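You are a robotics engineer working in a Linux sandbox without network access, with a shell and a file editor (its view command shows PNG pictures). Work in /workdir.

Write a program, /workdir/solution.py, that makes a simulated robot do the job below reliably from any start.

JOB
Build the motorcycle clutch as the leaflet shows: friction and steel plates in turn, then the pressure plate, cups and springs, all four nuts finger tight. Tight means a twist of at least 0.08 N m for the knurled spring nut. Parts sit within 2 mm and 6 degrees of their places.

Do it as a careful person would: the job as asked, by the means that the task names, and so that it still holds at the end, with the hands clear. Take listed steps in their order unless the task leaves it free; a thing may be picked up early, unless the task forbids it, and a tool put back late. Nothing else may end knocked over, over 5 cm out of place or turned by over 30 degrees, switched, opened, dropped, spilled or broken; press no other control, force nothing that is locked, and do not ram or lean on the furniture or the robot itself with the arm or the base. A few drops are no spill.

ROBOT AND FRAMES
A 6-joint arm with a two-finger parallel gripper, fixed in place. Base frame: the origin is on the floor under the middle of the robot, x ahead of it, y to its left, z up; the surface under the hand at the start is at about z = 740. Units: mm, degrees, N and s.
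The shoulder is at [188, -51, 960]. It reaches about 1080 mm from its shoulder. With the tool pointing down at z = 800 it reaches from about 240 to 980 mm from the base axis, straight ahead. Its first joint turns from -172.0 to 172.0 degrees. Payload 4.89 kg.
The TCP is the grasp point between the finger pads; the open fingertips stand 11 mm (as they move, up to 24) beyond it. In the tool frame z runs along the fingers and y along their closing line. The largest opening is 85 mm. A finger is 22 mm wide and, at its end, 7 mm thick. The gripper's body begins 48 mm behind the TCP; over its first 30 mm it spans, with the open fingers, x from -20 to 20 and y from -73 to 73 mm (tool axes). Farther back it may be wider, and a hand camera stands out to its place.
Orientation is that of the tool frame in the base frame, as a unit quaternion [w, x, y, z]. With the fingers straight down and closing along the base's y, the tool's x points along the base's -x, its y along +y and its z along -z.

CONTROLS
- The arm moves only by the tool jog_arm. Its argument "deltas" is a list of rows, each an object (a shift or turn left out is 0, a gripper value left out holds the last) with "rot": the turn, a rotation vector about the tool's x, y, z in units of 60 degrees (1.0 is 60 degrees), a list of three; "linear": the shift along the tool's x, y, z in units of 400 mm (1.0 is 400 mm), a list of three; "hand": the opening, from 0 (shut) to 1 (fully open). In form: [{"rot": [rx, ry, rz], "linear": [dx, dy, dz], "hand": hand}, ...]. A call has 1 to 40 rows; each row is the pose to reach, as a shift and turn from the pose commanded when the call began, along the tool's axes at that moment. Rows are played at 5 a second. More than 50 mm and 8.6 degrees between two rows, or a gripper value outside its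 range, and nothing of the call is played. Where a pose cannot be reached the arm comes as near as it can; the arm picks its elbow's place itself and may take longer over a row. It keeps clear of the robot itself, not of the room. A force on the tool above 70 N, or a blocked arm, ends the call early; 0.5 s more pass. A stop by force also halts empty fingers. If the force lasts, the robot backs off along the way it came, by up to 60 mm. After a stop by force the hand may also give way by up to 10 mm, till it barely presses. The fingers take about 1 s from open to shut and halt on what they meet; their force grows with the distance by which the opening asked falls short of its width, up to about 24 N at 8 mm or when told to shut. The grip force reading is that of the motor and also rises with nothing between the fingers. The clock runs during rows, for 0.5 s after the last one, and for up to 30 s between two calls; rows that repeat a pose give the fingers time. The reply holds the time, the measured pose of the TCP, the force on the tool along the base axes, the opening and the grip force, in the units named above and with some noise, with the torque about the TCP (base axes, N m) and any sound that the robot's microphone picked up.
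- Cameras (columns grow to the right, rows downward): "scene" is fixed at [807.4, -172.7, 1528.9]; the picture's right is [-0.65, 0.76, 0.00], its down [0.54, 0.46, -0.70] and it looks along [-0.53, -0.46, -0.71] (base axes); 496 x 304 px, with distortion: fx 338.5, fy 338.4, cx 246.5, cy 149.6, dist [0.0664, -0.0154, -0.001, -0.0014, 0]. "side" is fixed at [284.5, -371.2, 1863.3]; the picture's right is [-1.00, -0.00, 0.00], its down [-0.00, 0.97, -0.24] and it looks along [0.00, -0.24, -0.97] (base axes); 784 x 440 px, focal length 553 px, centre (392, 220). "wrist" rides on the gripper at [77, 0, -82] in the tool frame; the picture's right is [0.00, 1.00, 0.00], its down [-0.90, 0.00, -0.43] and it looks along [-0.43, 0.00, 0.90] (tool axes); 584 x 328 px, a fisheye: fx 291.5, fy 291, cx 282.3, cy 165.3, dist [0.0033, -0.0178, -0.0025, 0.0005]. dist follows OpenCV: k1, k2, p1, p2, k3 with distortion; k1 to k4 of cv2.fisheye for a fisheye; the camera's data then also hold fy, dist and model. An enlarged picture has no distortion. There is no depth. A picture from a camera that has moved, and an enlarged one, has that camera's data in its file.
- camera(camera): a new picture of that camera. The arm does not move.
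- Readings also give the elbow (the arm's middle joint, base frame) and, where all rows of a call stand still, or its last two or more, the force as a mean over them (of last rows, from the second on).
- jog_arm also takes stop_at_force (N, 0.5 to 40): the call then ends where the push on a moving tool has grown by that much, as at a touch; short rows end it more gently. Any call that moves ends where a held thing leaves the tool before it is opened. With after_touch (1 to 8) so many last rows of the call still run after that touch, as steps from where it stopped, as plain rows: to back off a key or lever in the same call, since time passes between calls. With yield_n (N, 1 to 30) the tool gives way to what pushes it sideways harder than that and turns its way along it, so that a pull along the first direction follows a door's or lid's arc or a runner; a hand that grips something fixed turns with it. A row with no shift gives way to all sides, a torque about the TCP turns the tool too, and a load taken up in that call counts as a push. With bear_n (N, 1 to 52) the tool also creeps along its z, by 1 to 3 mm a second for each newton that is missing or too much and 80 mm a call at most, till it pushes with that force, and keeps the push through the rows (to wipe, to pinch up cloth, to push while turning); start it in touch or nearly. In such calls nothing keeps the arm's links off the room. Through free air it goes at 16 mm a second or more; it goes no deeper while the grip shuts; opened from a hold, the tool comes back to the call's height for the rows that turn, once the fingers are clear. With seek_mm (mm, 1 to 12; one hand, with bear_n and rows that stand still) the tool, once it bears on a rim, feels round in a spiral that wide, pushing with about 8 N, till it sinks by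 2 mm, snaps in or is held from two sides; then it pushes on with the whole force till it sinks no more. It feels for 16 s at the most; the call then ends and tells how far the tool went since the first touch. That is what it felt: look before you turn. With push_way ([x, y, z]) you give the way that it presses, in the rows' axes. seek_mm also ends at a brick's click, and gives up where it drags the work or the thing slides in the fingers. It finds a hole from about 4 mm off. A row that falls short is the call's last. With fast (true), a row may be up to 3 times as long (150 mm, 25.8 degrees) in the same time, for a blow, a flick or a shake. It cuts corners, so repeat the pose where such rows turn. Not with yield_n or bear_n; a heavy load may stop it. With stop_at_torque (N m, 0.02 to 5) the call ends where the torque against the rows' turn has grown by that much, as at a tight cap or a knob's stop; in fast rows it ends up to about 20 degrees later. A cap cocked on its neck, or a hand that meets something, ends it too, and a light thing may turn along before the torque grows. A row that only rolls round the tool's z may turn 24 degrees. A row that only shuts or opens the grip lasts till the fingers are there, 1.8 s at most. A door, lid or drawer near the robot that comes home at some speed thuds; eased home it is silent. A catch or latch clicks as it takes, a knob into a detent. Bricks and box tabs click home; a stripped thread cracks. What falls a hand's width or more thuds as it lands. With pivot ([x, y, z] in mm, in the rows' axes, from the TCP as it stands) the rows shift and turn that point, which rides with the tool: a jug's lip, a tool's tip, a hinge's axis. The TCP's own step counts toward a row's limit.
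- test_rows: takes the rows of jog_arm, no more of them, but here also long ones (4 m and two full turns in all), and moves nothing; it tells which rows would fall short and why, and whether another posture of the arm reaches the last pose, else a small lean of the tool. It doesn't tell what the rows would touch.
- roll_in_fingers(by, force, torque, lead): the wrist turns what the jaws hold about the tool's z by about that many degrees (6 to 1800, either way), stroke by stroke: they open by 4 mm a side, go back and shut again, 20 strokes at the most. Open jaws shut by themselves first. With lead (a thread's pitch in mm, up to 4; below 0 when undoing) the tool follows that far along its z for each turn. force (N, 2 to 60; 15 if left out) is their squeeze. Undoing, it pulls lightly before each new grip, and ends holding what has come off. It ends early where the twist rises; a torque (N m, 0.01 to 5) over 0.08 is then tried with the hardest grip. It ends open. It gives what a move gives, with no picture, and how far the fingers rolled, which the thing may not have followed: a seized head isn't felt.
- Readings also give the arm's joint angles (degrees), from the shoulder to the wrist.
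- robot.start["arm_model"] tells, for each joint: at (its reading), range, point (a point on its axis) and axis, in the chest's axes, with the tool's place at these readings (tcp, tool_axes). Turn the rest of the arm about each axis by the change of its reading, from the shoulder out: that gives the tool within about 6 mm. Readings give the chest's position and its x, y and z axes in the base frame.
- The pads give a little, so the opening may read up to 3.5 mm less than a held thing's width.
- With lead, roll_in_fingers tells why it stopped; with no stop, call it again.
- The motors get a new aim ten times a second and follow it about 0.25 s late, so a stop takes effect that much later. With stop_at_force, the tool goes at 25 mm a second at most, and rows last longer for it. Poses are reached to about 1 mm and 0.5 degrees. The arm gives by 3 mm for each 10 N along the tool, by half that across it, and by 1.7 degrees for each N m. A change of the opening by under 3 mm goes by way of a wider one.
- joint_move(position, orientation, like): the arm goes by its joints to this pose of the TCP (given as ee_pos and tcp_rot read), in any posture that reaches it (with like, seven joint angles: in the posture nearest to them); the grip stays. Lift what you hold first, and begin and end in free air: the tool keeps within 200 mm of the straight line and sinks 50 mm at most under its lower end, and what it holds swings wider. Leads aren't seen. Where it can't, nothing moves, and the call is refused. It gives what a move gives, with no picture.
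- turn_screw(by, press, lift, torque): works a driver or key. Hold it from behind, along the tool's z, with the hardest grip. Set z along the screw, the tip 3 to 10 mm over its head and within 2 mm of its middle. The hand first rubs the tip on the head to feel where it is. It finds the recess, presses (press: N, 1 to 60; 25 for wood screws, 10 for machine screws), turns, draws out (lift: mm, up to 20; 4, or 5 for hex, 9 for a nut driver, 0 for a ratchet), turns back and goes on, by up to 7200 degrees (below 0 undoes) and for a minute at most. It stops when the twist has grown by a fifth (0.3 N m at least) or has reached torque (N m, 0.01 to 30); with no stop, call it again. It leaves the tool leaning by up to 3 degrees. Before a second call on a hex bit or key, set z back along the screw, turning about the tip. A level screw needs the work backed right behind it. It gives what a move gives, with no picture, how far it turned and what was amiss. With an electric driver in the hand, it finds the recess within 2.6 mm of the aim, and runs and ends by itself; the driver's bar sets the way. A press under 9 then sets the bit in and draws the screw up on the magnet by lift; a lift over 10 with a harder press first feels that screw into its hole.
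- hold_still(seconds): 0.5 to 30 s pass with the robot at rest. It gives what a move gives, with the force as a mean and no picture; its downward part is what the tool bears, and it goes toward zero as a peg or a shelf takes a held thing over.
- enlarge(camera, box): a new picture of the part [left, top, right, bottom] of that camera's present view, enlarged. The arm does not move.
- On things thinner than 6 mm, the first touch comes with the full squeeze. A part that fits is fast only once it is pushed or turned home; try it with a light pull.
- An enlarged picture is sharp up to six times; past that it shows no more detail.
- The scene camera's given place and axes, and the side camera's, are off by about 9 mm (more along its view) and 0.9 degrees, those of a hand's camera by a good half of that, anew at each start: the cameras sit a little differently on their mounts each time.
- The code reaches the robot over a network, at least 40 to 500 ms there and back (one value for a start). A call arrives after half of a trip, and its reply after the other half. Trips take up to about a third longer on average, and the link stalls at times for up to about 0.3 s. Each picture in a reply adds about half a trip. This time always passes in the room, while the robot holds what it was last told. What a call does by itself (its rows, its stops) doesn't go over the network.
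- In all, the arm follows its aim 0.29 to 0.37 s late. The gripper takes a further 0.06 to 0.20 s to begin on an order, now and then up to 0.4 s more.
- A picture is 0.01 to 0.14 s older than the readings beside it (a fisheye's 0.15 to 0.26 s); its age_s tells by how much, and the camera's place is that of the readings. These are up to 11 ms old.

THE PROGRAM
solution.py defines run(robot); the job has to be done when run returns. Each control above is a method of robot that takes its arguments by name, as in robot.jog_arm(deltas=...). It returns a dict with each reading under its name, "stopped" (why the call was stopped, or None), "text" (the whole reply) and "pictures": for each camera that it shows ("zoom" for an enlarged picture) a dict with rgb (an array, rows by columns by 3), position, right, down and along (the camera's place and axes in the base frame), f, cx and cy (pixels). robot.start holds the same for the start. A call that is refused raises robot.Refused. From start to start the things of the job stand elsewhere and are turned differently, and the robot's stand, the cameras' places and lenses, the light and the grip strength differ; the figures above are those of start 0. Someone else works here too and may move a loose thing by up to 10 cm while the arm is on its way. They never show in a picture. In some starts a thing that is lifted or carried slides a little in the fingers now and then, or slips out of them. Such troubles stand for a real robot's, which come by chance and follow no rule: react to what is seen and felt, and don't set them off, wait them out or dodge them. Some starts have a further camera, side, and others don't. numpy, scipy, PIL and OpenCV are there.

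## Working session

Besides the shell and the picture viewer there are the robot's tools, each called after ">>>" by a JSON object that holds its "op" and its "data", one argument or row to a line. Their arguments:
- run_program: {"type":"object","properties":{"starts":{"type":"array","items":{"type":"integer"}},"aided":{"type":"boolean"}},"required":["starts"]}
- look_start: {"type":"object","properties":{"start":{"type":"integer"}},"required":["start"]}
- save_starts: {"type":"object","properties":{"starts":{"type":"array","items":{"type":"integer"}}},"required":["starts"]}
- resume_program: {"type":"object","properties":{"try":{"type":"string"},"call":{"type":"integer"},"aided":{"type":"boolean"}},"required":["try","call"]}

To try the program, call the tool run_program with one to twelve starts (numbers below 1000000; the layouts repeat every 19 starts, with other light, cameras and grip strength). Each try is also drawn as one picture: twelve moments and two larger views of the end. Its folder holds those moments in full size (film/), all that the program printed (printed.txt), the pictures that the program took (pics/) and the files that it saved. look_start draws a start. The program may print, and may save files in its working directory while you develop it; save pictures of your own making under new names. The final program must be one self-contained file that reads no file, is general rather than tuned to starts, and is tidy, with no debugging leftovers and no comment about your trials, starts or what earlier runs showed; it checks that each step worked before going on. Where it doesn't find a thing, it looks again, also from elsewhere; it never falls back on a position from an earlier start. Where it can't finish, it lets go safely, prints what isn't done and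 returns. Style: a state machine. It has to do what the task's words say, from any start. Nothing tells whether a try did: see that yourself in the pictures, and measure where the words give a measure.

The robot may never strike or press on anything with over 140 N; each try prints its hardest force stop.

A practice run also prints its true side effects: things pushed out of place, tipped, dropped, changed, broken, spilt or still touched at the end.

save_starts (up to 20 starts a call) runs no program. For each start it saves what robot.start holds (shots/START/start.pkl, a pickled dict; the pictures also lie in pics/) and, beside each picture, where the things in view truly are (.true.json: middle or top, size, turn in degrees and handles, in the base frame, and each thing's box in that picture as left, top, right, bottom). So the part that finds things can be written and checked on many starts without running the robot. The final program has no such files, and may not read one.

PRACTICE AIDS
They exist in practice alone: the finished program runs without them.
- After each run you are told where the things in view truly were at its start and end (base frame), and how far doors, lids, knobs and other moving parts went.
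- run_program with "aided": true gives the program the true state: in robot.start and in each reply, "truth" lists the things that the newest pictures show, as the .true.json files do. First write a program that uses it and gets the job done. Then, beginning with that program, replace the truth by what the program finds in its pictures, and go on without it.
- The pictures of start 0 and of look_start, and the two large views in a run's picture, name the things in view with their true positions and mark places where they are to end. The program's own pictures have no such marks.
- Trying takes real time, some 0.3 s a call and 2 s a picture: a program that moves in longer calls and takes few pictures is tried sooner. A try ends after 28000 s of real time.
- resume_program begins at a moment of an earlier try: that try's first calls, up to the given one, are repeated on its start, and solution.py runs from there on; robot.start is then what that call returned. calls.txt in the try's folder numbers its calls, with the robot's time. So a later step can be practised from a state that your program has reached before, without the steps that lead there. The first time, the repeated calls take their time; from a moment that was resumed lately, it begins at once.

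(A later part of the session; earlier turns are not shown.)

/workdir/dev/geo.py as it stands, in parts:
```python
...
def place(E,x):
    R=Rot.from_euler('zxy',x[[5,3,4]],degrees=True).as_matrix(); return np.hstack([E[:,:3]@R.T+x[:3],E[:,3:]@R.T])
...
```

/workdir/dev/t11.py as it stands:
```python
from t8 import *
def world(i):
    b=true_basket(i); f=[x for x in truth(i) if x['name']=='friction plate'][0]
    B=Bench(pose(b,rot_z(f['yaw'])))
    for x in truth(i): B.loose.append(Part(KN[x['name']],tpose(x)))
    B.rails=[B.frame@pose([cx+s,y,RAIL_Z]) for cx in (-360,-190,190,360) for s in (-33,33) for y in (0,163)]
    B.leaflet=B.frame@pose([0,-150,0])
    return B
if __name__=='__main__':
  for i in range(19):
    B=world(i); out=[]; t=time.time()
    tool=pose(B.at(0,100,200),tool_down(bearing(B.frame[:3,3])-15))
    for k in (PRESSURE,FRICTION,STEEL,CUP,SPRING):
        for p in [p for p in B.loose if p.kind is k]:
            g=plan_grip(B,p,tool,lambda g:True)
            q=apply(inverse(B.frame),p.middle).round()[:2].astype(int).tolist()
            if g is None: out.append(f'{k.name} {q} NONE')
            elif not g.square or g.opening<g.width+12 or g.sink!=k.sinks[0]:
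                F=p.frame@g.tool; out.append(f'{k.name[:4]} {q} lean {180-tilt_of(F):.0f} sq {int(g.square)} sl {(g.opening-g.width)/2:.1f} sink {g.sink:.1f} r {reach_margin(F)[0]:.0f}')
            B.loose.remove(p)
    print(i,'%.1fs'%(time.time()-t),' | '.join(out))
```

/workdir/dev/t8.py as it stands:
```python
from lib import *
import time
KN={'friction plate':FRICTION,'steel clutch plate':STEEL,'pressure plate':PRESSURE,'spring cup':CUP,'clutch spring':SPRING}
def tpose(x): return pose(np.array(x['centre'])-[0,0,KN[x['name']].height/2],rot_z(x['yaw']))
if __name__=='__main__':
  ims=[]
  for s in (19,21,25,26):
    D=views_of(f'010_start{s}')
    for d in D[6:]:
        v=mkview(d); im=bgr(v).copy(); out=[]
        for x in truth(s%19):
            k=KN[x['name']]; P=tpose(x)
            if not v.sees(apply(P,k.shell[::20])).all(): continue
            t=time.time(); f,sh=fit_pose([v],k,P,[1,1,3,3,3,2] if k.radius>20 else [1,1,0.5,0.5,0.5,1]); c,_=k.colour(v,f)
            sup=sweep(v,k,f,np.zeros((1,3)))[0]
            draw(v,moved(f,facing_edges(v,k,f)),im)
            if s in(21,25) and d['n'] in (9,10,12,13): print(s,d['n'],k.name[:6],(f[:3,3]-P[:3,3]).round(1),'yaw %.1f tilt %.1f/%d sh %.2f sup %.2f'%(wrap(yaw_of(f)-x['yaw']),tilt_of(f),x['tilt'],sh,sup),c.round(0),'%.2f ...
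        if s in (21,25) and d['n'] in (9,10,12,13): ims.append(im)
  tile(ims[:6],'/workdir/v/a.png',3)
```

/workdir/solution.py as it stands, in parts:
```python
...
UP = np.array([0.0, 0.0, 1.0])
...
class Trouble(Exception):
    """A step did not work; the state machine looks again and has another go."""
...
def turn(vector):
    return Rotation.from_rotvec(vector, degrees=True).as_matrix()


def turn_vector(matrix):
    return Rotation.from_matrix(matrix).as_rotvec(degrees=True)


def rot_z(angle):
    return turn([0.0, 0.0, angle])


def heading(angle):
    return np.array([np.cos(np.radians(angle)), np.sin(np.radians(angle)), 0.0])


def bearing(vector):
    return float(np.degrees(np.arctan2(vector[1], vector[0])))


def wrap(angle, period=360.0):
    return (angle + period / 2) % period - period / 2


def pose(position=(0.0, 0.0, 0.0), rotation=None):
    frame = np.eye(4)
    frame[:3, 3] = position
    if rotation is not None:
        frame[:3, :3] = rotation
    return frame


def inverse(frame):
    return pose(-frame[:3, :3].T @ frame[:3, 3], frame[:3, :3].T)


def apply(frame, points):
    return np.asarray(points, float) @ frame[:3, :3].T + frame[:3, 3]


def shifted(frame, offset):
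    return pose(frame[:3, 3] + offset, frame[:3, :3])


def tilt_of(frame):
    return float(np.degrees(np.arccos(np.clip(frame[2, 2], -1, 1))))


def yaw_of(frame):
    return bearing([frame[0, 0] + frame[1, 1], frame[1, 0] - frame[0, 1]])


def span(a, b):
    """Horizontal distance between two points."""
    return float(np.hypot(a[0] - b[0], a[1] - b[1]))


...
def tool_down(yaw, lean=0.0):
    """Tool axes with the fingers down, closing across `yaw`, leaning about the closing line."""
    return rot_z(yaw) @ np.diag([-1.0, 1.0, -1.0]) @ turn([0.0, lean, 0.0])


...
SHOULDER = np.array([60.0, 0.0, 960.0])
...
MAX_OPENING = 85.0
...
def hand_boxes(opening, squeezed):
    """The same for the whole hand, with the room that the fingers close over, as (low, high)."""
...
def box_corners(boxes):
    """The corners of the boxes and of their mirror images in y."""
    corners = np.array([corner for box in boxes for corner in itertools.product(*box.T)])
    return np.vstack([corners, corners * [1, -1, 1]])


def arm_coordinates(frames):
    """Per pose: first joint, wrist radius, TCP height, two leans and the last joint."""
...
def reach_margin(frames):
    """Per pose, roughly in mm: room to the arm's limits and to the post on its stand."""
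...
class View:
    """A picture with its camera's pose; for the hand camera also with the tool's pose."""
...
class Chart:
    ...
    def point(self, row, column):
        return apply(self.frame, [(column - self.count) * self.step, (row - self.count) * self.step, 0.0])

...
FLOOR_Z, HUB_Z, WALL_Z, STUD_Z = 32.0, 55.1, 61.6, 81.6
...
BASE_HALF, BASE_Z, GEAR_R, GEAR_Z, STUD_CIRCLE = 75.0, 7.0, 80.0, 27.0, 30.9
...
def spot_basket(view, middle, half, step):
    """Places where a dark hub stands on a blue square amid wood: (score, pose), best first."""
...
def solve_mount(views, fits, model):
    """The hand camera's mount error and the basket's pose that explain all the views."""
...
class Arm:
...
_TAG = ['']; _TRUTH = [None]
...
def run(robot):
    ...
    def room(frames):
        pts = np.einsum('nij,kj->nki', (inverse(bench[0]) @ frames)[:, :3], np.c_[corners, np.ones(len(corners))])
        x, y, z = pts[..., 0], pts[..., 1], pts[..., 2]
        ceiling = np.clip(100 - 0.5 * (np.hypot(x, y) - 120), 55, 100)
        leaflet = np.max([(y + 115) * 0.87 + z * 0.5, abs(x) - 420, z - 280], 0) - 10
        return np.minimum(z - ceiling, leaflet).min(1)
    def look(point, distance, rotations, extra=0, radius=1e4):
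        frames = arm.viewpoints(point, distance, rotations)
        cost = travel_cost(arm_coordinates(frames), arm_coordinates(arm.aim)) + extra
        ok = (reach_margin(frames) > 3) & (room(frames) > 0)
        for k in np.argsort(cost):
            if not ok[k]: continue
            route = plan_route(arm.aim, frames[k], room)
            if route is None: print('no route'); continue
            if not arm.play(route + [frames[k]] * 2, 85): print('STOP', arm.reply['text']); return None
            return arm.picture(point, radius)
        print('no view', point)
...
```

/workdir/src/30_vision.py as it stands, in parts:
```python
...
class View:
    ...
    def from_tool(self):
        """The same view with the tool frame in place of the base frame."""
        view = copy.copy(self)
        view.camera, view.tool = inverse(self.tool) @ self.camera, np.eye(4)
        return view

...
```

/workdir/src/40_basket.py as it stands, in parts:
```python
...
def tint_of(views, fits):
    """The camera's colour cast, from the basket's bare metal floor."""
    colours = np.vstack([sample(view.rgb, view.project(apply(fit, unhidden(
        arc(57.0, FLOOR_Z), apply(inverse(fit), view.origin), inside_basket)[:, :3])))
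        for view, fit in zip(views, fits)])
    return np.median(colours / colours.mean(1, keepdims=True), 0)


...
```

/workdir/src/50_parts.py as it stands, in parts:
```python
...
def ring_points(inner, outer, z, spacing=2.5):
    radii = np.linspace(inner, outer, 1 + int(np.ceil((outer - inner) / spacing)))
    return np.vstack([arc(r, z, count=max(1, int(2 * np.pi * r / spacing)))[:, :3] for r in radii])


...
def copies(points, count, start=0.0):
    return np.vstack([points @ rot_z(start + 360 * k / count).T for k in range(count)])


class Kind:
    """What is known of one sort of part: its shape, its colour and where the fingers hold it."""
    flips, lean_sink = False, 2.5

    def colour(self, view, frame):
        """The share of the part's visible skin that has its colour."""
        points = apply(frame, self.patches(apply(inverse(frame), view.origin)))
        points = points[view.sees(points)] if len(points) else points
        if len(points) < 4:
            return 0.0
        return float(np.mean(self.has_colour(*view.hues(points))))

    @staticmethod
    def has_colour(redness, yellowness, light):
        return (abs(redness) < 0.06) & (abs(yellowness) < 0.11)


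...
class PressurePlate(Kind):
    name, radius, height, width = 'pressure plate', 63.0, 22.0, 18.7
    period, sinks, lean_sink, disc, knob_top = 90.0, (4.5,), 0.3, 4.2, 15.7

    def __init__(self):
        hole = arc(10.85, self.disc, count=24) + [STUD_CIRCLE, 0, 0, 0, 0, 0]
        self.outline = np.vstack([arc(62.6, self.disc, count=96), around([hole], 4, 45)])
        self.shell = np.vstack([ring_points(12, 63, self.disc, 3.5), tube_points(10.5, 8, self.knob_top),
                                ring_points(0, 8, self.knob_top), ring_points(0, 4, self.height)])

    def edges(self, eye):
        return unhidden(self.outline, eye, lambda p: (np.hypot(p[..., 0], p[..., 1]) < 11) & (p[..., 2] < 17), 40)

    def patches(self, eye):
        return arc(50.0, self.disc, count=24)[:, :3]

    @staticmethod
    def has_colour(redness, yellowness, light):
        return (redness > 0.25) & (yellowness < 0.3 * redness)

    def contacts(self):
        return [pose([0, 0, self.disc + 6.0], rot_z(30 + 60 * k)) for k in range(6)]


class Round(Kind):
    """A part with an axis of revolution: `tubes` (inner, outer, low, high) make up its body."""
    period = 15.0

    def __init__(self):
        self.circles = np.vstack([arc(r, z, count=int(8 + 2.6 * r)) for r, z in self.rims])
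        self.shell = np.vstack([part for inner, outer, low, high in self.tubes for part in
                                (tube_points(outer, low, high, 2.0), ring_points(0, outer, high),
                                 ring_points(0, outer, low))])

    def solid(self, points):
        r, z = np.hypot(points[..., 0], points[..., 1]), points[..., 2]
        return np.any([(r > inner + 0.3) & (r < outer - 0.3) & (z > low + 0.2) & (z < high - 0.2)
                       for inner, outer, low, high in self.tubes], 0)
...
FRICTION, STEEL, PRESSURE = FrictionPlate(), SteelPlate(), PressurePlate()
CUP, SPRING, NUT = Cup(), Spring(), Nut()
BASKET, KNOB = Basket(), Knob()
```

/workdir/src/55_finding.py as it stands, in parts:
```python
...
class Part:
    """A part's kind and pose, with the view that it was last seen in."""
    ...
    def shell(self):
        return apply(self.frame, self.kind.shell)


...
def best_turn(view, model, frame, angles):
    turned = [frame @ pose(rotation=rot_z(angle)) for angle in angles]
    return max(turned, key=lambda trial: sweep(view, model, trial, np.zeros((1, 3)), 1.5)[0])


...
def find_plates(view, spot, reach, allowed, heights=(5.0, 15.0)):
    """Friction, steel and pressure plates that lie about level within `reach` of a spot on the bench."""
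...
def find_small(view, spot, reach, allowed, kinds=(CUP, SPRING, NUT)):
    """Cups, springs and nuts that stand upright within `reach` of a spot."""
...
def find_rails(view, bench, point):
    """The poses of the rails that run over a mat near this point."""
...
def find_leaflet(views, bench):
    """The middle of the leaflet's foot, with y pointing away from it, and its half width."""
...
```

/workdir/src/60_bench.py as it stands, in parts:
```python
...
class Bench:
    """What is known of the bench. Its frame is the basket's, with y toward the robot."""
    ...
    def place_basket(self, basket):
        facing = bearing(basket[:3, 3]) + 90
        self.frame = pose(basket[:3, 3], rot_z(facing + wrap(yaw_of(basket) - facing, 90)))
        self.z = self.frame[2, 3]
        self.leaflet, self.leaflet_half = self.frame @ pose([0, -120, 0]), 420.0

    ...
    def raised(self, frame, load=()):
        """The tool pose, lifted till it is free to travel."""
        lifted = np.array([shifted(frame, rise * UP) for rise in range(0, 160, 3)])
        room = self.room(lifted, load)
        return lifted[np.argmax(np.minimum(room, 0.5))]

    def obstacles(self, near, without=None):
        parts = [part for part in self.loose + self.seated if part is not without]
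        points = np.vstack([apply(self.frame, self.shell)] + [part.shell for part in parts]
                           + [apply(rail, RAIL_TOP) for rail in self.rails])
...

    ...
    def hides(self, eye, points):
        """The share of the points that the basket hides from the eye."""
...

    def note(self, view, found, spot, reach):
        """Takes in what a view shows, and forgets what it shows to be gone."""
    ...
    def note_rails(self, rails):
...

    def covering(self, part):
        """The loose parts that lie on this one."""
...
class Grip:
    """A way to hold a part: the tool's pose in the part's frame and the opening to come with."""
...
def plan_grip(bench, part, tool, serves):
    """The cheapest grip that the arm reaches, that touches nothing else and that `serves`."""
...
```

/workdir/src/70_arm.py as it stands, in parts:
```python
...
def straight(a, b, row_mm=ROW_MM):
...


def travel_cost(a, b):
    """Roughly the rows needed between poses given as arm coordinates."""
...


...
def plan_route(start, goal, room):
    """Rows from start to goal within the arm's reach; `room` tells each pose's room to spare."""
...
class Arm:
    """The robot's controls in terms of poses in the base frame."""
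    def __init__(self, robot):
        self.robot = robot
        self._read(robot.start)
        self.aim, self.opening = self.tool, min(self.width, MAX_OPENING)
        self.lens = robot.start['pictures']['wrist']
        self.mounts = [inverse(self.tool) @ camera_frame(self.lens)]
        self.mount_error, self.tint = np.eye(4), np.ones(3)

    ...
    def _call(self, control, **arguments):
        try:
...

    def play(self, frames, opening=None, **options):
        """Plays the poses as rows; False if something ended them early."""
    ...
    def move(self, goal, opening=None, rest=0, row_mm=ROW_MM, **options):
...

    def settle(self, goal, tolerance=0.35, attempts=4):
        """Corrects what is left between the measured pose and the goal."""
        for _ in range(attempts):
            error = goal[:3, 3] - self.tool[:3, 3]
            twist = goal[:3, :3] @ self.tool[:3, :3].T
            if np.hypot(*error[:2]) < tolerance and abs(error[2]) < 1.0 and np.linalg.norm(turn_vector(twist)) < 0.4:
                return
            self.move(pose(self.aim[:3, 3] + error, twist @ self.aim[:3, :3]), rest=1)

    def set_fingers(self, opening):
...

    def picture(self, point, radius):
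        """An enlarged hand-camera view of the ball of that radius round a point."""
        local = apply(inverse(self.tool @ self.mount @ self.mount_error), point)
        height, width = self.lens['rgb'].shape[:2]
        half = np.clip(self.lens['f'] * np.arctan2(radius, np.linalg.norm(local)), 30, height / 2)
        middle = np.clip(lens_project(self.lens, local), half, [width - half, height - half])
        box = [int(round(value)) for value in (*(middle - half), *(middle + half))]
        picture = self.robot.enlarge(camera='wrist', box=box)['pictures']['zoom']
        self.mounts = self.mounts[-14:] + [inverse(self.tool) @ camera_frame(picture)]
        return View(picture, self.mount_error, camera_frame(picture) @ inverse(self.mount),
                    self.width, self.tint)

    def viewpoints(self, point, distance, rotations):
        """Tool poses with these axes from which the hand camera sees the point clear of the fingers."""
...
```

```bash
cd /workdir && cat > src/65_places.py <<'E'


# ---------------------------------------------------------------- where parts go

STEPS = [FRICTION, STEEL] * 3 + [FRICTION, PRESSURE] + [CUP] * 4 + [SPRING] * 4 + [NUT] * 4
STUDS = copies(np.array([[STUD_CIRCLE, 0.0, 0.0]]), 4, 45)
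PACK_Z = FLOOR_Z + sum(kind.height for kind in STEPS[:7])
LID_Z = PACK_Z + PRESSURE.disc
SEAT_Z = {PRESSURE: PACK_Z, CUP: LID_Z - 18.4, SPRING: LID_Z - 16.7, NUT: STUD_Z - 1.0}
LEDGE_Z = {FRICTION: WALL_Z, STEEL: WALL_Z, PRESSURE: LID_Z - 1.0, CUP: LID_Z, SPRING: LID_Z + 1.7, NUT: 0.0}
RELEASE_SLACK = 4.0


def turns_of(kind, frame):
    return [frame @ pose(rotation=rot_z(angle)) for angle in np.arange(0, 360, kind.period)]


def seats_for(bench, kind):
    """The places in the clutch that are open to the next part of this kind."""
    if isinstance(kind, Plate):
        return [bench.frame @ pose([0, 0, FLOOR_Z + sum(part.kind.height for part in bench.seated)])]
    if kind is PRESSURE:
        return [bench.frame @ pose(SEAT_Z[kind] * UP)]
    seats = [bench.frame @ pose(stud + SEAT_Z[kind] * UP) for stud in STUDS]
    return [seat for seat in seats
            if not any(part.kind is kind and span(part.middle, seat[:3, 3]) < 10 for part in bench.seated)]


def spare_places(bench, part):
    """Free places on the bench from which the part can be taken with a square grip."""
    if isinstance(part.kind, Round):
        places = [bench.frame @ pose([x, y, 0]) for y in (130, 160, 190) for x in (0, -30, 30, -60, 60)]
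    else:
        places = bench.vacated
    others = [other for other in bench.loose if other is not part]
    return [place for place in places
            if all(span(place[:3, 3], other.middle) > part.kind.radius + other.kind.radius + 20 for other in others)]


def plan_release(bench, kind, held, places, tool, ledge=-np.inf):
    """The place and the tool's pose for letting go of a part that sits at `held` in the tool frame.

    The fingertips stay above the ledge, and the part slides the rest of the way.
    """
    if not places:
        return None
    options = [turned for place in places for turned in turns_of(kind, place)]
    frames = np.array(options) @ inverse(held)
    boxes = hand_boxes(kind.width + 2 * RELEASE_SLACK, kind.width)
    lowest = (frames[:, 2, :3] @ box_corners(boxes).T).min(1) + frames[:, 2, 3]
    frames[:, 2, 3] += np.maximum(0, ledge + 1.2 - lowest)
    reach = np.minimum(reach_margin(frames), reach_margin([shifted(frame, 60 * UP) for frame in frames]))
    costs = travel_cost(arm_coordinates(frames), arm_coordinates(tool)) + 0.5 * np.maximum(0, 30 - reach)
    best = (np.inf, None)
    for k in np.argsort(costs):
        if costs[k] < best[0] and reach[k] > 0:
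            points = bench.obstacles(options[k][:3, 3])
            points = points[points[:, 2] > ledge + 0.5]
            gap = min(bench.gap(shifted(frames[k], rise * UP), boxes, points) for rise in (0, 12, 30))
            cost = costs[k] + 2 * max(0, 5 - gap) ** 2
            if gap > 1.0 and cost < best[0]:
                best = (cost, (options[k], frames[k]))
    return best[1]
E
cat > src/80_job.py <<'E'


# ---------------------------------------------------------------- the job

LOOKS = np.array([tool_down(yaw, lean) @ turn([roll, 0, 0]) for yaw in range(0, 360, 20)
                  for lean in (-10, 2, 14, 26, 38) for roll in (-30, -15, 0, 15, 30)])
CALIBRATION_LOOKS = ((-80, 5, 15, 250), (-30, -22, 0, 230), (0, 25, -22, 230), (40, 10, 22, 230), (90, 0, -10, 250))
SURVEY_SPOTS = ((0, -30), (300, -40), (320, 170), (0, 190), (-300, 170), (-300, -40))
SEARCH_SPOTS = ((0, 120), (0, -115), (110, 0), (-110, 0), (0, 250), (200, 260), (-200, 260), (200, -120), (-200, -120),
                (400, 260), (-400, 260), (420, -110), (-420, -110), (200, 80), (-200, 80), (420, 80), (-420, 80))
TIGHT, NUT_PITCH = 0.15, 1.0
MOST_TROUBLES = 40


class Job:
    """The state machine: each state does one thing and returns the next state."""

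    def __init__(self, robot):
        self.robot, self.arm = robot, Arm(robot)
        self.bench = self.part = self.grip = self.held = self.place = self.release = None
        self.troubles = self.searches = 0

    def run(self):
        state = self.find_basket
        while state:
            try:
                state = state()
            except Trouble as trouble:
                print(f'{state.__name__}: {trouble}')
                self.troubles += 1
                state = self.recover if self.troubles <= MOST_TROUBLES else None

    # ---- moving and looking

    def load(self):
        return () if self.held is None else apply(self.held, self.part.kind.shell[::7])

    def go(self, goal, opening=None, rest=2):
        """Travels to the goal, high enough to pass over everything."""
        arm, bench, load = self.arm, self.bench, self.load()
        start, end = bench.raised(arm.aim, load), bench.raised(goal, load)
        route = plan_route(start, end, lambda frames: bench.room(frames, load))
        if route is None:
            raise Trouble('no route')
        if start[2, 3] > arm.aim[2, 3] + 1 and not arm.move(start, row_mm=20):
            raise Trouble(arm.reply['text'])
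        if end[2, 3] > goal[2, 3] + 1:
            route += straight(end, goal, 20)
        if not arm.play(route + [goal] * rest, opening):
            raise Trouble(arm.reply['text'])

    def look_with(self, point, distance, radius, rotations, costs):
        frames = self.arm.viewpoints(point, distance, rotations)
        costs = costs + travel_cost(arm_coordinates(frames), arm_coordinates(self.arm.aim))
        costs[(reach_margin(frames) < 3) | (self.bench.room(frames) < 0)] = np.inf
        if not np.isfinite(costs.min()):
            return None
        self.go(frames[np.argmin(costs)], MAX_OPENING)
        return self.arm.picture(point, radius)

    def look(self, point, distance, radius=np.inf, attempt=0, facing=None):
        """A view of the point from about straight above; later attempts look from other sides."""
        arm = self.arm
        eyes = (arm.viewpoints(point, distance, LOOKS) @ arm.mount)[:, :3, 3]
        wanted = UP + (0.3 * heading(137.0 * attempt) if attempt else 0)
        cosine = (eyes - point) @ wanted / distance / np.linalg.norm(wanted)
        costs = np.degrees(np.arccos(np.clip(cosine, -1, 1))) ** 2 / 40
        if facing is not None:
            costs += abs(wrap(np.degrees(np.arctan2(-LOOKS[:, 1, 0], -LOOKS[:, 0, 0])) - facing)) / 3
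        if 75 < span(point, self.bench.at(0, 0)) < 130:
            around_it = point + ring_points(8, 8, 0, 8)
            costs += [30 * self.bench.hides(eye, around_it) for eye in eyes]
        view = self.look_with(point, distance, radius, LOOKS, costs)
        if view is None:
            raise Trouble('no place to look from')
        return view

    def take_in(self, view, point, reach):
        """Notes the loose parts that the view shows within reach of the point."""
        bench = self.bench
        spot = np.array([point[0], point[1], bench.z])
        found = find_plates(view, spot, reach, bench.open_at) + find_small(view, spot, reach, bench.open_at)
        bench.note(view, found, spot, reach - 10)

    # ---- states

    def find_basket(self):
        arm = self.arm
        scene = View(self.robot.camera(camera='scene')['pictures']['scene'])
        for _, guess in spot_basket(scene, SHOULDER, 1100, 5.0)[:3]:
            self.bench = Bench(guess)
            view = self.look(guess[:3, 3] + 40 * UP, 360, attempt=self.troubles,
                             facing=bearing(guess[:3, 3]) - 15)
            for _, closer in spot_basket(view, guess[:3, 3], 200, 3.0)[:2]:
                basket, agreement = fit_pose([view], BASKET, closer, [6, 6, 8, 0.8, 0.8, 3])
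                if agreement > 0.55:
                    self.bench.place_basket(basket)
                    return self.calibrate
        self.bench = None
        raise Trouble('the basket is not in sight')

    def calibrate(self):
        arm, bench = self.arm, self.bench
        neutral, views, fits = bearing(bench.at(0, 0)) - 15, [], []
        for yaw, lean, roll, distance in CALIBRATION_LOOKS:
            shares_of = list(itertools.product((1, 0.7), (1, 0.6, 0.2)))
            rotations = [tool_down(neutral + yaw * a, lean * b) @ turn([roll * b, 0, 0]) for a, b in shares_of]
            costs = np.array([50 * (1 - a) + 75 * (1 - b) for a, b in shares_of])
            view = self.look_with(bench.at(0, 0, 45), distance, 100, rotations, costs)
            if view is not None:
                fit, agreement = fit_pose([view], BASKET, bench.frame, [6, 6, 6, 0.8, 0.8, 1.5])
                if agreement > 0.6:
                    views.append(view)
                    fits.append(fit)
        if len(views) >= 4:
            error, basket, misfit = solve_mount(views, fits, BASKET)
            if misfit < 0.7:
                arm.mount_error, arm.tint = error, tint_of(views, fits)
                bench.place_basket(basket)
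                return self.survey
        self.bench = None
        raise Trouble('the views of the basket disagree')

    def survey(self):
        bench = self.bench
        views = [self.look(bench.at(x, y), 400, facing=yaw_of(bench.frame) - 90) for x, y in SURVEY_SPOTS]
        bench.leaflet, bench.leaflet_half = find_leaflet(views, bench.frame) or (bench.leaflet, bench.leaflet_half)
        for view, (x, y) in zip(views, SURVEY_SPOTS):
            self.take_in(view, bench.at(x, y), 240)
        return self.choose

    def search(self):
        """Looks over the next patch of the bench for a part that is missing."""
        if self.searches >= 2 * len(SEARCH_SPOTS):
            print(f'no {STEPS[len(self.bench.seated)].name} is to be found')
            return self.retreat
        attempt, index = divmod(self.searches, len(SEARCH_SPOTS))
        self.searches += 1
        spot = self.bench.at(*SEARCH_SPOTS[index])
        self.take_in(self.look(spot, 280, attempt=attempt), spot, 170)
        return self.choose

    def choose(self):
        """Picks the part for the next step, or the one that lies on it."""
        bench = self.bench
        if len(bench.seated) == len(STEPS):
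            return self.retreat
        options = [part for part in bench.loose if part.kind is STEPS[len(bench.seated)]]
        if not options:
            return self.search
        self.part = min(options, key=lambda part: span(part.middle, bench.at(0, 60)) + 300 * part.failures
                        + 150 * len(bench.covering(part)))
        for _ in range(3):
            self.part = next(iter(bench.covering(self.part)), self.part)
        return self.inspect

    def inspect(self):
        """Looks closely at the part and its neighbours, and plans the grip."""
        bench, part = self.bench, self.part
        view = self.look(part.middle, 230, attempt=part.failures)
        self.take_in(view, part.middle, 130)
        bench.note_rails(find_rails(view, bench.frame, part.middle))
        if part not in bench.loose or bench.covering(part):
            return self.choose
        part.failures += 1
        if part.kind is PRESSURE:
            part.frame = best_turn(view, KNOB, part.frame, (0, 90))
        self.grip = plan_grip(bench, part, self.arm.aim, lambda grip: self.plan_place(inverse(grip.tool), grip))
        if self.grip is None:
            raise Trouble(f'no grip fits the {part.kind.name}')
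        return self.pick

    def goes_in(self, grip):
        return grip.square and self.part.kind is STEPS[len(self.bench.seated)]

    def plan_place(self, held, grip):
        bench, kind = self.bench, self.part.kind
        tool = self.part.frame @ grip.tool
        if self.goes_in(grip):
            return plan_release(bench, kind, held, seats_for(bench, kind), tool, bench.z + LEDGE_Z[kind])
        return plan_release(bench, kind, held, spare_places(bench, self.part), tool)

    def pick(self):
        arm, bench, part, grip = self.arm, self.bench, self.part, self.grip
        kind = part.kind
        self.go(shifted(part.frame @ grip.tool, 36 * UP), grip.opening)
        view = arm.picture(part.middle, 1.25 * kind.radius + 12)
        frame, agreement = fit_pose([part.view, view], kind, part.frame, kind.sigma)
        if agreement < 0.45 or span(frame[:3, 3], part.frame[:3, 3]) > 3.5:
            raise Trouble(f'the {kind.name} is not where it was')
        part.frame = frame
        goal = frame @ grip.tool
        near = shifted(goal, (grip.sink + kind.above_contact + 4) * UP)
        arm.move(near, rest=1, row_mm=12)
        arm.settle(near, 0.8)
        if not arm.move(pose(arm.aim[:3, 3] + goal[:3, 3] - near[:3, 3], arm.aim[:3, :3]),
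                        rest=2, row_mm=2.5, stop_at_force=4):
            raise Trouble(f'the fingers met something on the way to the {kind.name}')
        arm.set_fingers(0)
        if not -4.0 < arm.width - kind.width < 1.5:
            raise Trouble(f'the fingers hold {arm.width} mm, not a {kind.name}')
        self.held = inverse(arm.tool) @ part.frame
        self.held[1, 3] = inverse(grip.tool)[1, 3]
        bench.loose.remove(part)
        if grip.square and isinstance(kind, Plate) and tilt_of(frame) < 2.5:
            bench.vacated.append(frame)
        return self.carry

    def see_held(self, sigma):
        """Measures how the part sits in the fingers."""
        arm, kind = self.arm, self.part.kind
        view = arm.picture(apply(arm.tool @ self.held, [0, 0, kind.height / 2]), 1.25 * kind.radius + 12)
        held, agreement = fit_pose([view.from_tool()], kind, self.held, sigma)
        if agreement < 0.4:
            raise Trouble(f'the {kind.name} does not show in the fingers')
        self.held = held

    def carry(self):
        arm, bench = self.arm, self.bench
        if not arm.move(shifted(arm.aim, 15 * UP), row_mm=5):
            raise Trouble(arm.reply['text'])
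        self.place, self.release = self.plan_place(self.held, self.grip)
        self.go(bench.raised(self.release, self.load()))
        self.see_held([1.5, 1.0, 1.5, 3, 4, 2])
        return self.insert if self.goes_in(self.grip) else self.set_aside

    def aim_release(self, ledge=-np.inf):
        plan = plan_release(self.bench, self.part.kind, self.held, [self.place], self.arm.tool, ledge)
        if plan is None:
            raise Trouble('no room to let go')
        self.place, self.release = plan

    def lower(self, rise, depth, force):
        """Lines up `rise` above the release pose, then sinks to `depth` below it or to a touch."""
        arm = self.arm
        above = shifted(self.release, rise * UP)
        if not arm.move(above, rest=1, row_mm=10):
            raise Trouble(arm.reply['text'])
        arm.settle(above)
        if rise + depth > 0:
            goal = shifted(arm.aim, (self.release[2, 3] - depth - arm.tool[2, 3]) * UP)
            arm.move(goal, rest=1, row_mm=1.5, stop_at_force=force)
        return arm.tool[2, 3] - self.release[2, 3]

    def let_go(self):
        self.arm.set_fingers(self.part.kind.width + 2 * RELEASE_SLACK)
        self.held = None

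    def set_aside(self):
        self.aim_release()
        self.lower(6, 2, 2.5)
        self.part.frame = self.arm.tool @ self.held
        self.let_go()
        self.part.failures = 0
        self.bench.loose.append(self.part)
        return self.choose

    def insert(self):
        bench, kind = self.bench, self.part.kind
        self.aim_release(bench.z + LEDGE_Z[kind])
        bottom = (self.release @ self.held)[2, 3] - bench.z
        rise = {PRESSURE: WALL_Z + 3, CUP: STUD_Z + 2, SPRING: LID_Z + 5, NUT: STUD_Z + 3}.get(kind, bottom) - bottom
        short = self.lower(rise, {PRESSURE: 2, SPRING: 2, NUT: 3}.get(kind, 0), 3)
        print('short %.1f' % short)
        if short > 2.5:
            raise Trouble(f'the {kind.name} stops {short:.0f} mm short of its place')
        if kind is NUT:
            return self.tighten
        self.let_go()
        return self.check

    def tighten(self):
        for _ in range(6):
            self.arm.roll(1800, 15, TIGHT, NUT_PITCH)
            print(self.arm.reply['text'])
            if self.arm.reply['stopped']:
                break
        self.held = None
        return self.check

    def check(self):
        bench, kind = self.bench, self.part.kind
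        view = self.look(apply(self.place, [0, 0, kind.height]), 170, 90 if kind.radius > 20 else 60)
        frame, agreement = fit_pose([view], kind, self.place, kind.sigma)
        self.part.frame = self.place
        bench.seated.append(self.part)
        self.searches = 0
        return self.choose

    def recover(self):
        if self.bench is None:
            return self.find_basket
        if self.held is not None:
            return None
        self.arm.set_fingers(self.grip.opening if self.grip else MAX_OPENING)
        return self.choose

    def retreat(self):
        self.look(self.bench.at(0, 0, 60), 330)
        return None


def run(robot):
    Job(robot).run()
E
python3 - <<'E'
import re
p='/workdir/src/70_arm.py'; s=open(p).read()
s=s.replace("""            self.move(pose(self.aim[:3, 3] + error, twist @ self.aim[:3, :3]), rest=1)
""","""            self.move(pose(self.aim[:3, 3] + 0.7 * error, twist @ self.aim[:3, :3]), rest=1)
""")
s=s.replace("""    def picture(self, point, radius):""","""    def roll(self, by, force, torque, lead):
        self._call(self.robot.roll_in_fingers, by=by, force=force, torque=torque, lead=lead)
        self.aim, self.opening = self.tool, self.width

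    def picture(self, point, radius):""")
open(p,'w').write(s)
p='/workdir/src/50_parts.py'; s=open(p).read()
s=s.replace("    flips, lean_sink = False, 2.5\n","    flips, lean_sink, sigma, above_contact = False, 2.5, [1.5, 1.5, 2, 2, 2, 1.5], 2.0\n")
s=s.replace("""    period, sinks, lean_sink, disc, knob_top = 90.0, (4.5,), 0.3, 4.2, 15.7
""","""    period, sinks, lean_sink, disc, knob_top, above_contact = 90.0, (4.5,), 0.3, 4.2, 15.7, 6.0
""")
s=s.replace("""    period = 15.0

    def __init__(self):
""","""    period, sigma = 15.0, [1, 1, 0.6, 0.5, 0.5, 0.1]

    def __init__(self):
        self.above_contact = self.height - self.grip_height
""")
open(p,'w').write(s)
E
cat > dev/rec.py <<'E'


# ---- development recorder (not part of the final program)
import pickle as _pickle, time as _time, os as _os
_LOG = []; _TAG = ['']; _TRUTH = [None]; _CALLS = [0]; _JOB = [None]
def desc(f): return '(%.1f %.1f %.1f y%.1f t%.1f)' % (*f[:3, 3], yaw_of(f), tilt_of(f))
np.set_printoptions(precision=2, suppress=True, linewidth=220)
_picture = Arm.picture
def _rec_picture(self, point, radius):
    v = _picture(self, point, radius)
    p = dict(v.picture); p['rgb'] = cv2.imencode('.png', np.asarray(p['rgb']))[1]
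    J = _JOB[0]
    with open('views.pkl', 'ab') as f:
        _pickle.dump(dict(picture=p, error=self.mount_error, tool=v.tool, opening=v.opening, point=np.array(point), radius=radius, tint=self.tint,
                          tag=_TAG[0], t=self.reply['time_s'], n=len(_LOG), truth=_TRUTH[0], state=_freeze(J)), f)
    v.n = len(_LOG); _LOG.append(1)
    return v
Arm.picture = _rec_picture
def _fp(p): return None if p is None else dict({k: v for k, v in vars(p).items() if k not in ('kind', 'view')}, kind=p.kind.name)
def _freeze(J):
    B = J.bench
    if B is None: return None
    plain = lambda o: {k: v for k, v in vars(o).items() if isinstance(v, (int, float, np.ndarray, type(None), np.floating, np.integer)) and k not in ('shell', 'corners')}
    return dict(bench=plain(B), loose=[_fp(p) for p in B.loose], seated=[_fp(p) for p in B.seated], rails=B.rails[:], vacated=B.vacated[:],
                job=plain(J), part=_fp(J.part), grip=None if J.grip is None else dict(vars(J.grip)))
def _tp(d):
    if d is None: return None
    K = {k.name: k for k in (FRICTION, STEEL, PRESSURE, CUP, SPRING, NUT)}
    p = Part(K[d['kind']], d['frame']); vars(p).update({k: v for k, v in d.items() if k != 'kind'}); return p
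def _thaw(J, S):
    J.bench = Bench(S['bench']['frame']); vars(J.bench).update(S['bench'])
    J.bench.loose = [_tp(d) for d in S['loose']]; J.bench.seated = [_tp(d) for d in S['seated']]; J.bench.rails = S['rails']; J.bench.vacated = S['vacated']
    vars(J).update(S['job']); J.part = _tp(S['part'])
    if J.part is not None: J.part = next((p for p in J.bench.loose if np.allclose(p.frame, J.part.frame)), J.part)
    if S['grip']: J.grip = Grip.__new__(Grip); vars(J.grip).update(S['grip'])
class _Counted:
    def __init__(self, robot): self.robot = robot; self.start = robot.start; self.Refused = robot.Refused
    def __getattr__(self, name):
        f = getattr(self.robot, name)
        def call(**k):
            _CALLS[0] += 1
            r = f(**k)
            if r.get('truth') is not None: _TRUTH[0] = r['truth']
            with open('trace.txt', 'a') as t:
                t.write('%d %s %s %s\n' % (_CALLS[0], _TAG[0], name, ' '.join('%s=%s' % (q, r.get(q)) for q in ('time_s', 'ee_pos', 'contact_force', 'ft_torque', 'grip_width', 'stopped') if r.get(q) is not None)))
            return r
        return call
_fit = fit_pose
def fit_pose(views, model, start, sigma):
    f, a = _fit(views, model, start, sigma)
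    import sys
    who = sys._getframe(1).f_code.co_name
    if who not in ('confirm', '<listcomp>'):
        print('    fit', who, 'v%s' % getattr(views[-1], 'n', '?'), 'd', f[:3, 3] - start[:3, 3], turn_vector(f[:3, :3] @ start[:3, :3].T).round(1), 'a%.2f' % a)
    return f, a
def _wrap_state(name):
    f = getattr(Job, name)
    def state(self):
        _TAG[0] = name; A = self.arm; B = self.bench
        with open('states.pkl', 'ab') as o:
            _pickle.dump(dict(call=_CALLS[0], name=name, S=_freeze(self), lens={k: (np.zeros(np.shape(v), np.uint8) if k == 'rgb' else v) for k, v in A.lens.items()} if name == 'find_basket' or not _os.path.exists('lens.ok') else None,
                              arm=dict(aim=A.aim, opening=A.opening, mounts=A.mounts, mount_error=A.mount_error, tint=A.tint)), o)
        open('lens.ok', 'w').close()
        info = ''
        if name == 'inspect': info = '#%d %s %s' % (len(B.seated), self.part.kind.name, desc(inverse(B.frame) @ self.part.frame))
        if name == 'pick': info = 'lean %.0f sq %d open %.1f sink %.1f' % (180 - tilt_of(self.part.frame @ self.grip.tool), self.grip.square, self.grip.opening, self.grip.sink)
        if name == 'choose' and not B.seated: info = ' '.join('%s%s' % (p.kind.name[:3], apply(inverse(B.frame), p.middle)[:2].round().astype(int).tolist()) for p in B.loose)
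        if name != 'choose' or info: print('[c%d t%.0f] %s %s' % (_CALLS[0], A.reply['time_s'], name, info))
        if _STOP and _STOP(self, name): return None
        return f(self)
    state.__name__ = name
    setattr(Job, name, state)
_STOP = None; _RESUME = None
for _n in [n for n in vars(Job) if n in ('find_basket calibrate survey search choose inspect pick carry set_aside insert tighten check recover retreat review give_up seat_plate reseat').split()]: _wrap_state(_n)
def run(robot):
    robot = _Counted(robot)
    if _RESUME:
        folder, call, first = _RESUME
        with open('/workdir/runs/%s/states.pkl' % folder, 'rb') as o:
            all_ = []
            while True:
                try: all_.append(_pickle.load(o))
                except EOFError: break
        d = [d for d in all_ if d['call'] == call and (first is None or d['name'] == first)][0]
        robot.start = dict(robot.start, pictures={'wrist': all_[0]['lens']})
        J = Job(robot); _thaw(J, d['S']); vars(J.arm).update(d['arm']); _CALLS[0] = call
        J.find_basket = getattr(J, d['name'])
    else:
        J = Job(robot)
    _JOB[0] = J
    J.run()
    print('END t%.0f seated %d troubles %d' % (J.arm.reply['time_s'], len(J.bench.seated) if J.bench else -1, J.troubles))
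E
cat > dev/mk.sh <<'E'
#!/bin/bash
# usage: mk.sh ['extra python']
cd /workdir; cat src/[0-9]*.py dev/rec.py > solution.py; echo "$1" >> solution.py; python3 -c "import ast;ast.parse(open('solution.py').read())"
E
chmod +x dev/mk.sh; dev/mk.sh; cd dev; python3 -c "
from t11 import *
import time
B=world(13)
tool=pose(B.at(0,100,200),tool_down(bearing(B.frame[:3,3])-15))
for k in STEPS[:16]:
    p=[p for p in B.loose if p.kind is k][0]; t=time.time()
    g=plan_grip(B,p,tool,lambda g:plan_release(B,k,inverse(g.tool),seats_for(B,k),p.frame@g.tool,B.z+LEDGE_Z[k]))
    pl,rel=plan_release(B,k,inverse(g.tool),seats_for(B,k),p.frame@g.tool,B.z+LEDGE_Z[k])
    print(k.name,desc(inverse(B.frame)@pl),desc(inverse(B.frame)@rel),desc(inverse(B.frame)@rel@inverse(g.tool)),'%.1f'%(time.time()-t))
    B.loose.remove(p); p.frame=pl; B.seated.append(p)
"
```

```text
friction plate (0.0 0.0 32.0 y180.0 t0.0) (0.0 -59.9 87.0 y90.0 t180.0) (0.0 -0.0 66.3 y180.0 t0.0) 0.2
steel plate (0.0 0.0 36.0 y180.0 t0.0) (0.0 -54.6 87.1 y-90.0 t180.0) (0.0 -0.0 67.2 y180.0 t0.0) 0.1
friction plate (0.0 0.0 38.3 y180.0 t0.0) (0.0 59.9 87.0 y90.0 t180.0) (0.0 -0.0 66.3 y180.0 t0.0) 0.2
steel plate (0.0 0.0 42.3 y180.0 t0.0) (0.0 54.6 87.1 y90.0 t180.0) (-0.0 0.0 67.2 y180.0 t0.0) 0.2
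friction plate (0.0 0.0 44.6 y180.0 t0.0) (59.9 -0.0 87.0 y180.0 t180.0) (0.0 -0.0 66.3 y180.0 t0.0) 0.1
steel plate (0.0 0.0 48.6 y180.0 t0.0) (0.0 -54.6 87.1 y-90.0 t180.0) (0.0 -0.0 67.2 y180.0 t0.0) 0.1
friction plate (0.0 0.0 50.9 y90.0 t0.0) (59.9 -0.0 87.0 y180.0 t180.0) (0.0 -0.0 66.3 y90.0 t0.0) 0.1
pressure plate (0.0 0.0 54.9 y180.0 t0.0) (0.0 0.0 84.9 y180.0 t180.0) (0.0 0.0 54.9 y180.0 t0.0) 0.0
cup (-21.8 21.8 40.7 y75.0 t0.0) (-21.8 21.8 84.2 y-90.0 t180.0) (-21.8 21.8 45.1 y75.0 t0.0) 1.4
cup (-21.8 -21.8 40.7 y180.0 t0.0) (-21.8 -21.8 84.2 y0.0 t180.0) (-21.8 -21.8 45.1 y180.0 t0.0) 0.1
cup (21.8 21.8 40.7 y-30.0 t0.0) (21.8 21.8 84.2 y90.0 t180.0) (21.8 21.8 45.1 y-30.0 t0.0) 0.1
cup (21.8 -21.8 40.7 y-105.0 t0.0) (21.8 -21.8 84.2 y180.0 t180.0) (21.8 -21.8 45.1 y-105.0 t0.0) 0.1
spring (-21.8 21.8 42.4 y-165.0 t0.0) (-21.8 21.8 87.8 y45.0 t180.0) (-21.8 21.8 42.4 y-165.0 t0.0) 0.1
spring (21.8 21.8 42.4 y120.0 t0.0) (21.8 21.8 87.8 y0.0 t180.0) (21.8 21.8 42.4 y120.0 t0.0) 0.1
spring (-21.8 -21.8 42.4 y-105.0 t0.0) (-21.8 -21.8 87.8 y180.0 t180.0) (-21.8 -21.8 42.4 y-105.0 t0.0) 0.0
spring (21.8 -21.8 42.4 y-45.0 t0.0) (21.8 -21.8 87.8 y135.0 t180.0) (21.8 -21.8 42.4 y-45.0 t0.0) 0.0
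```

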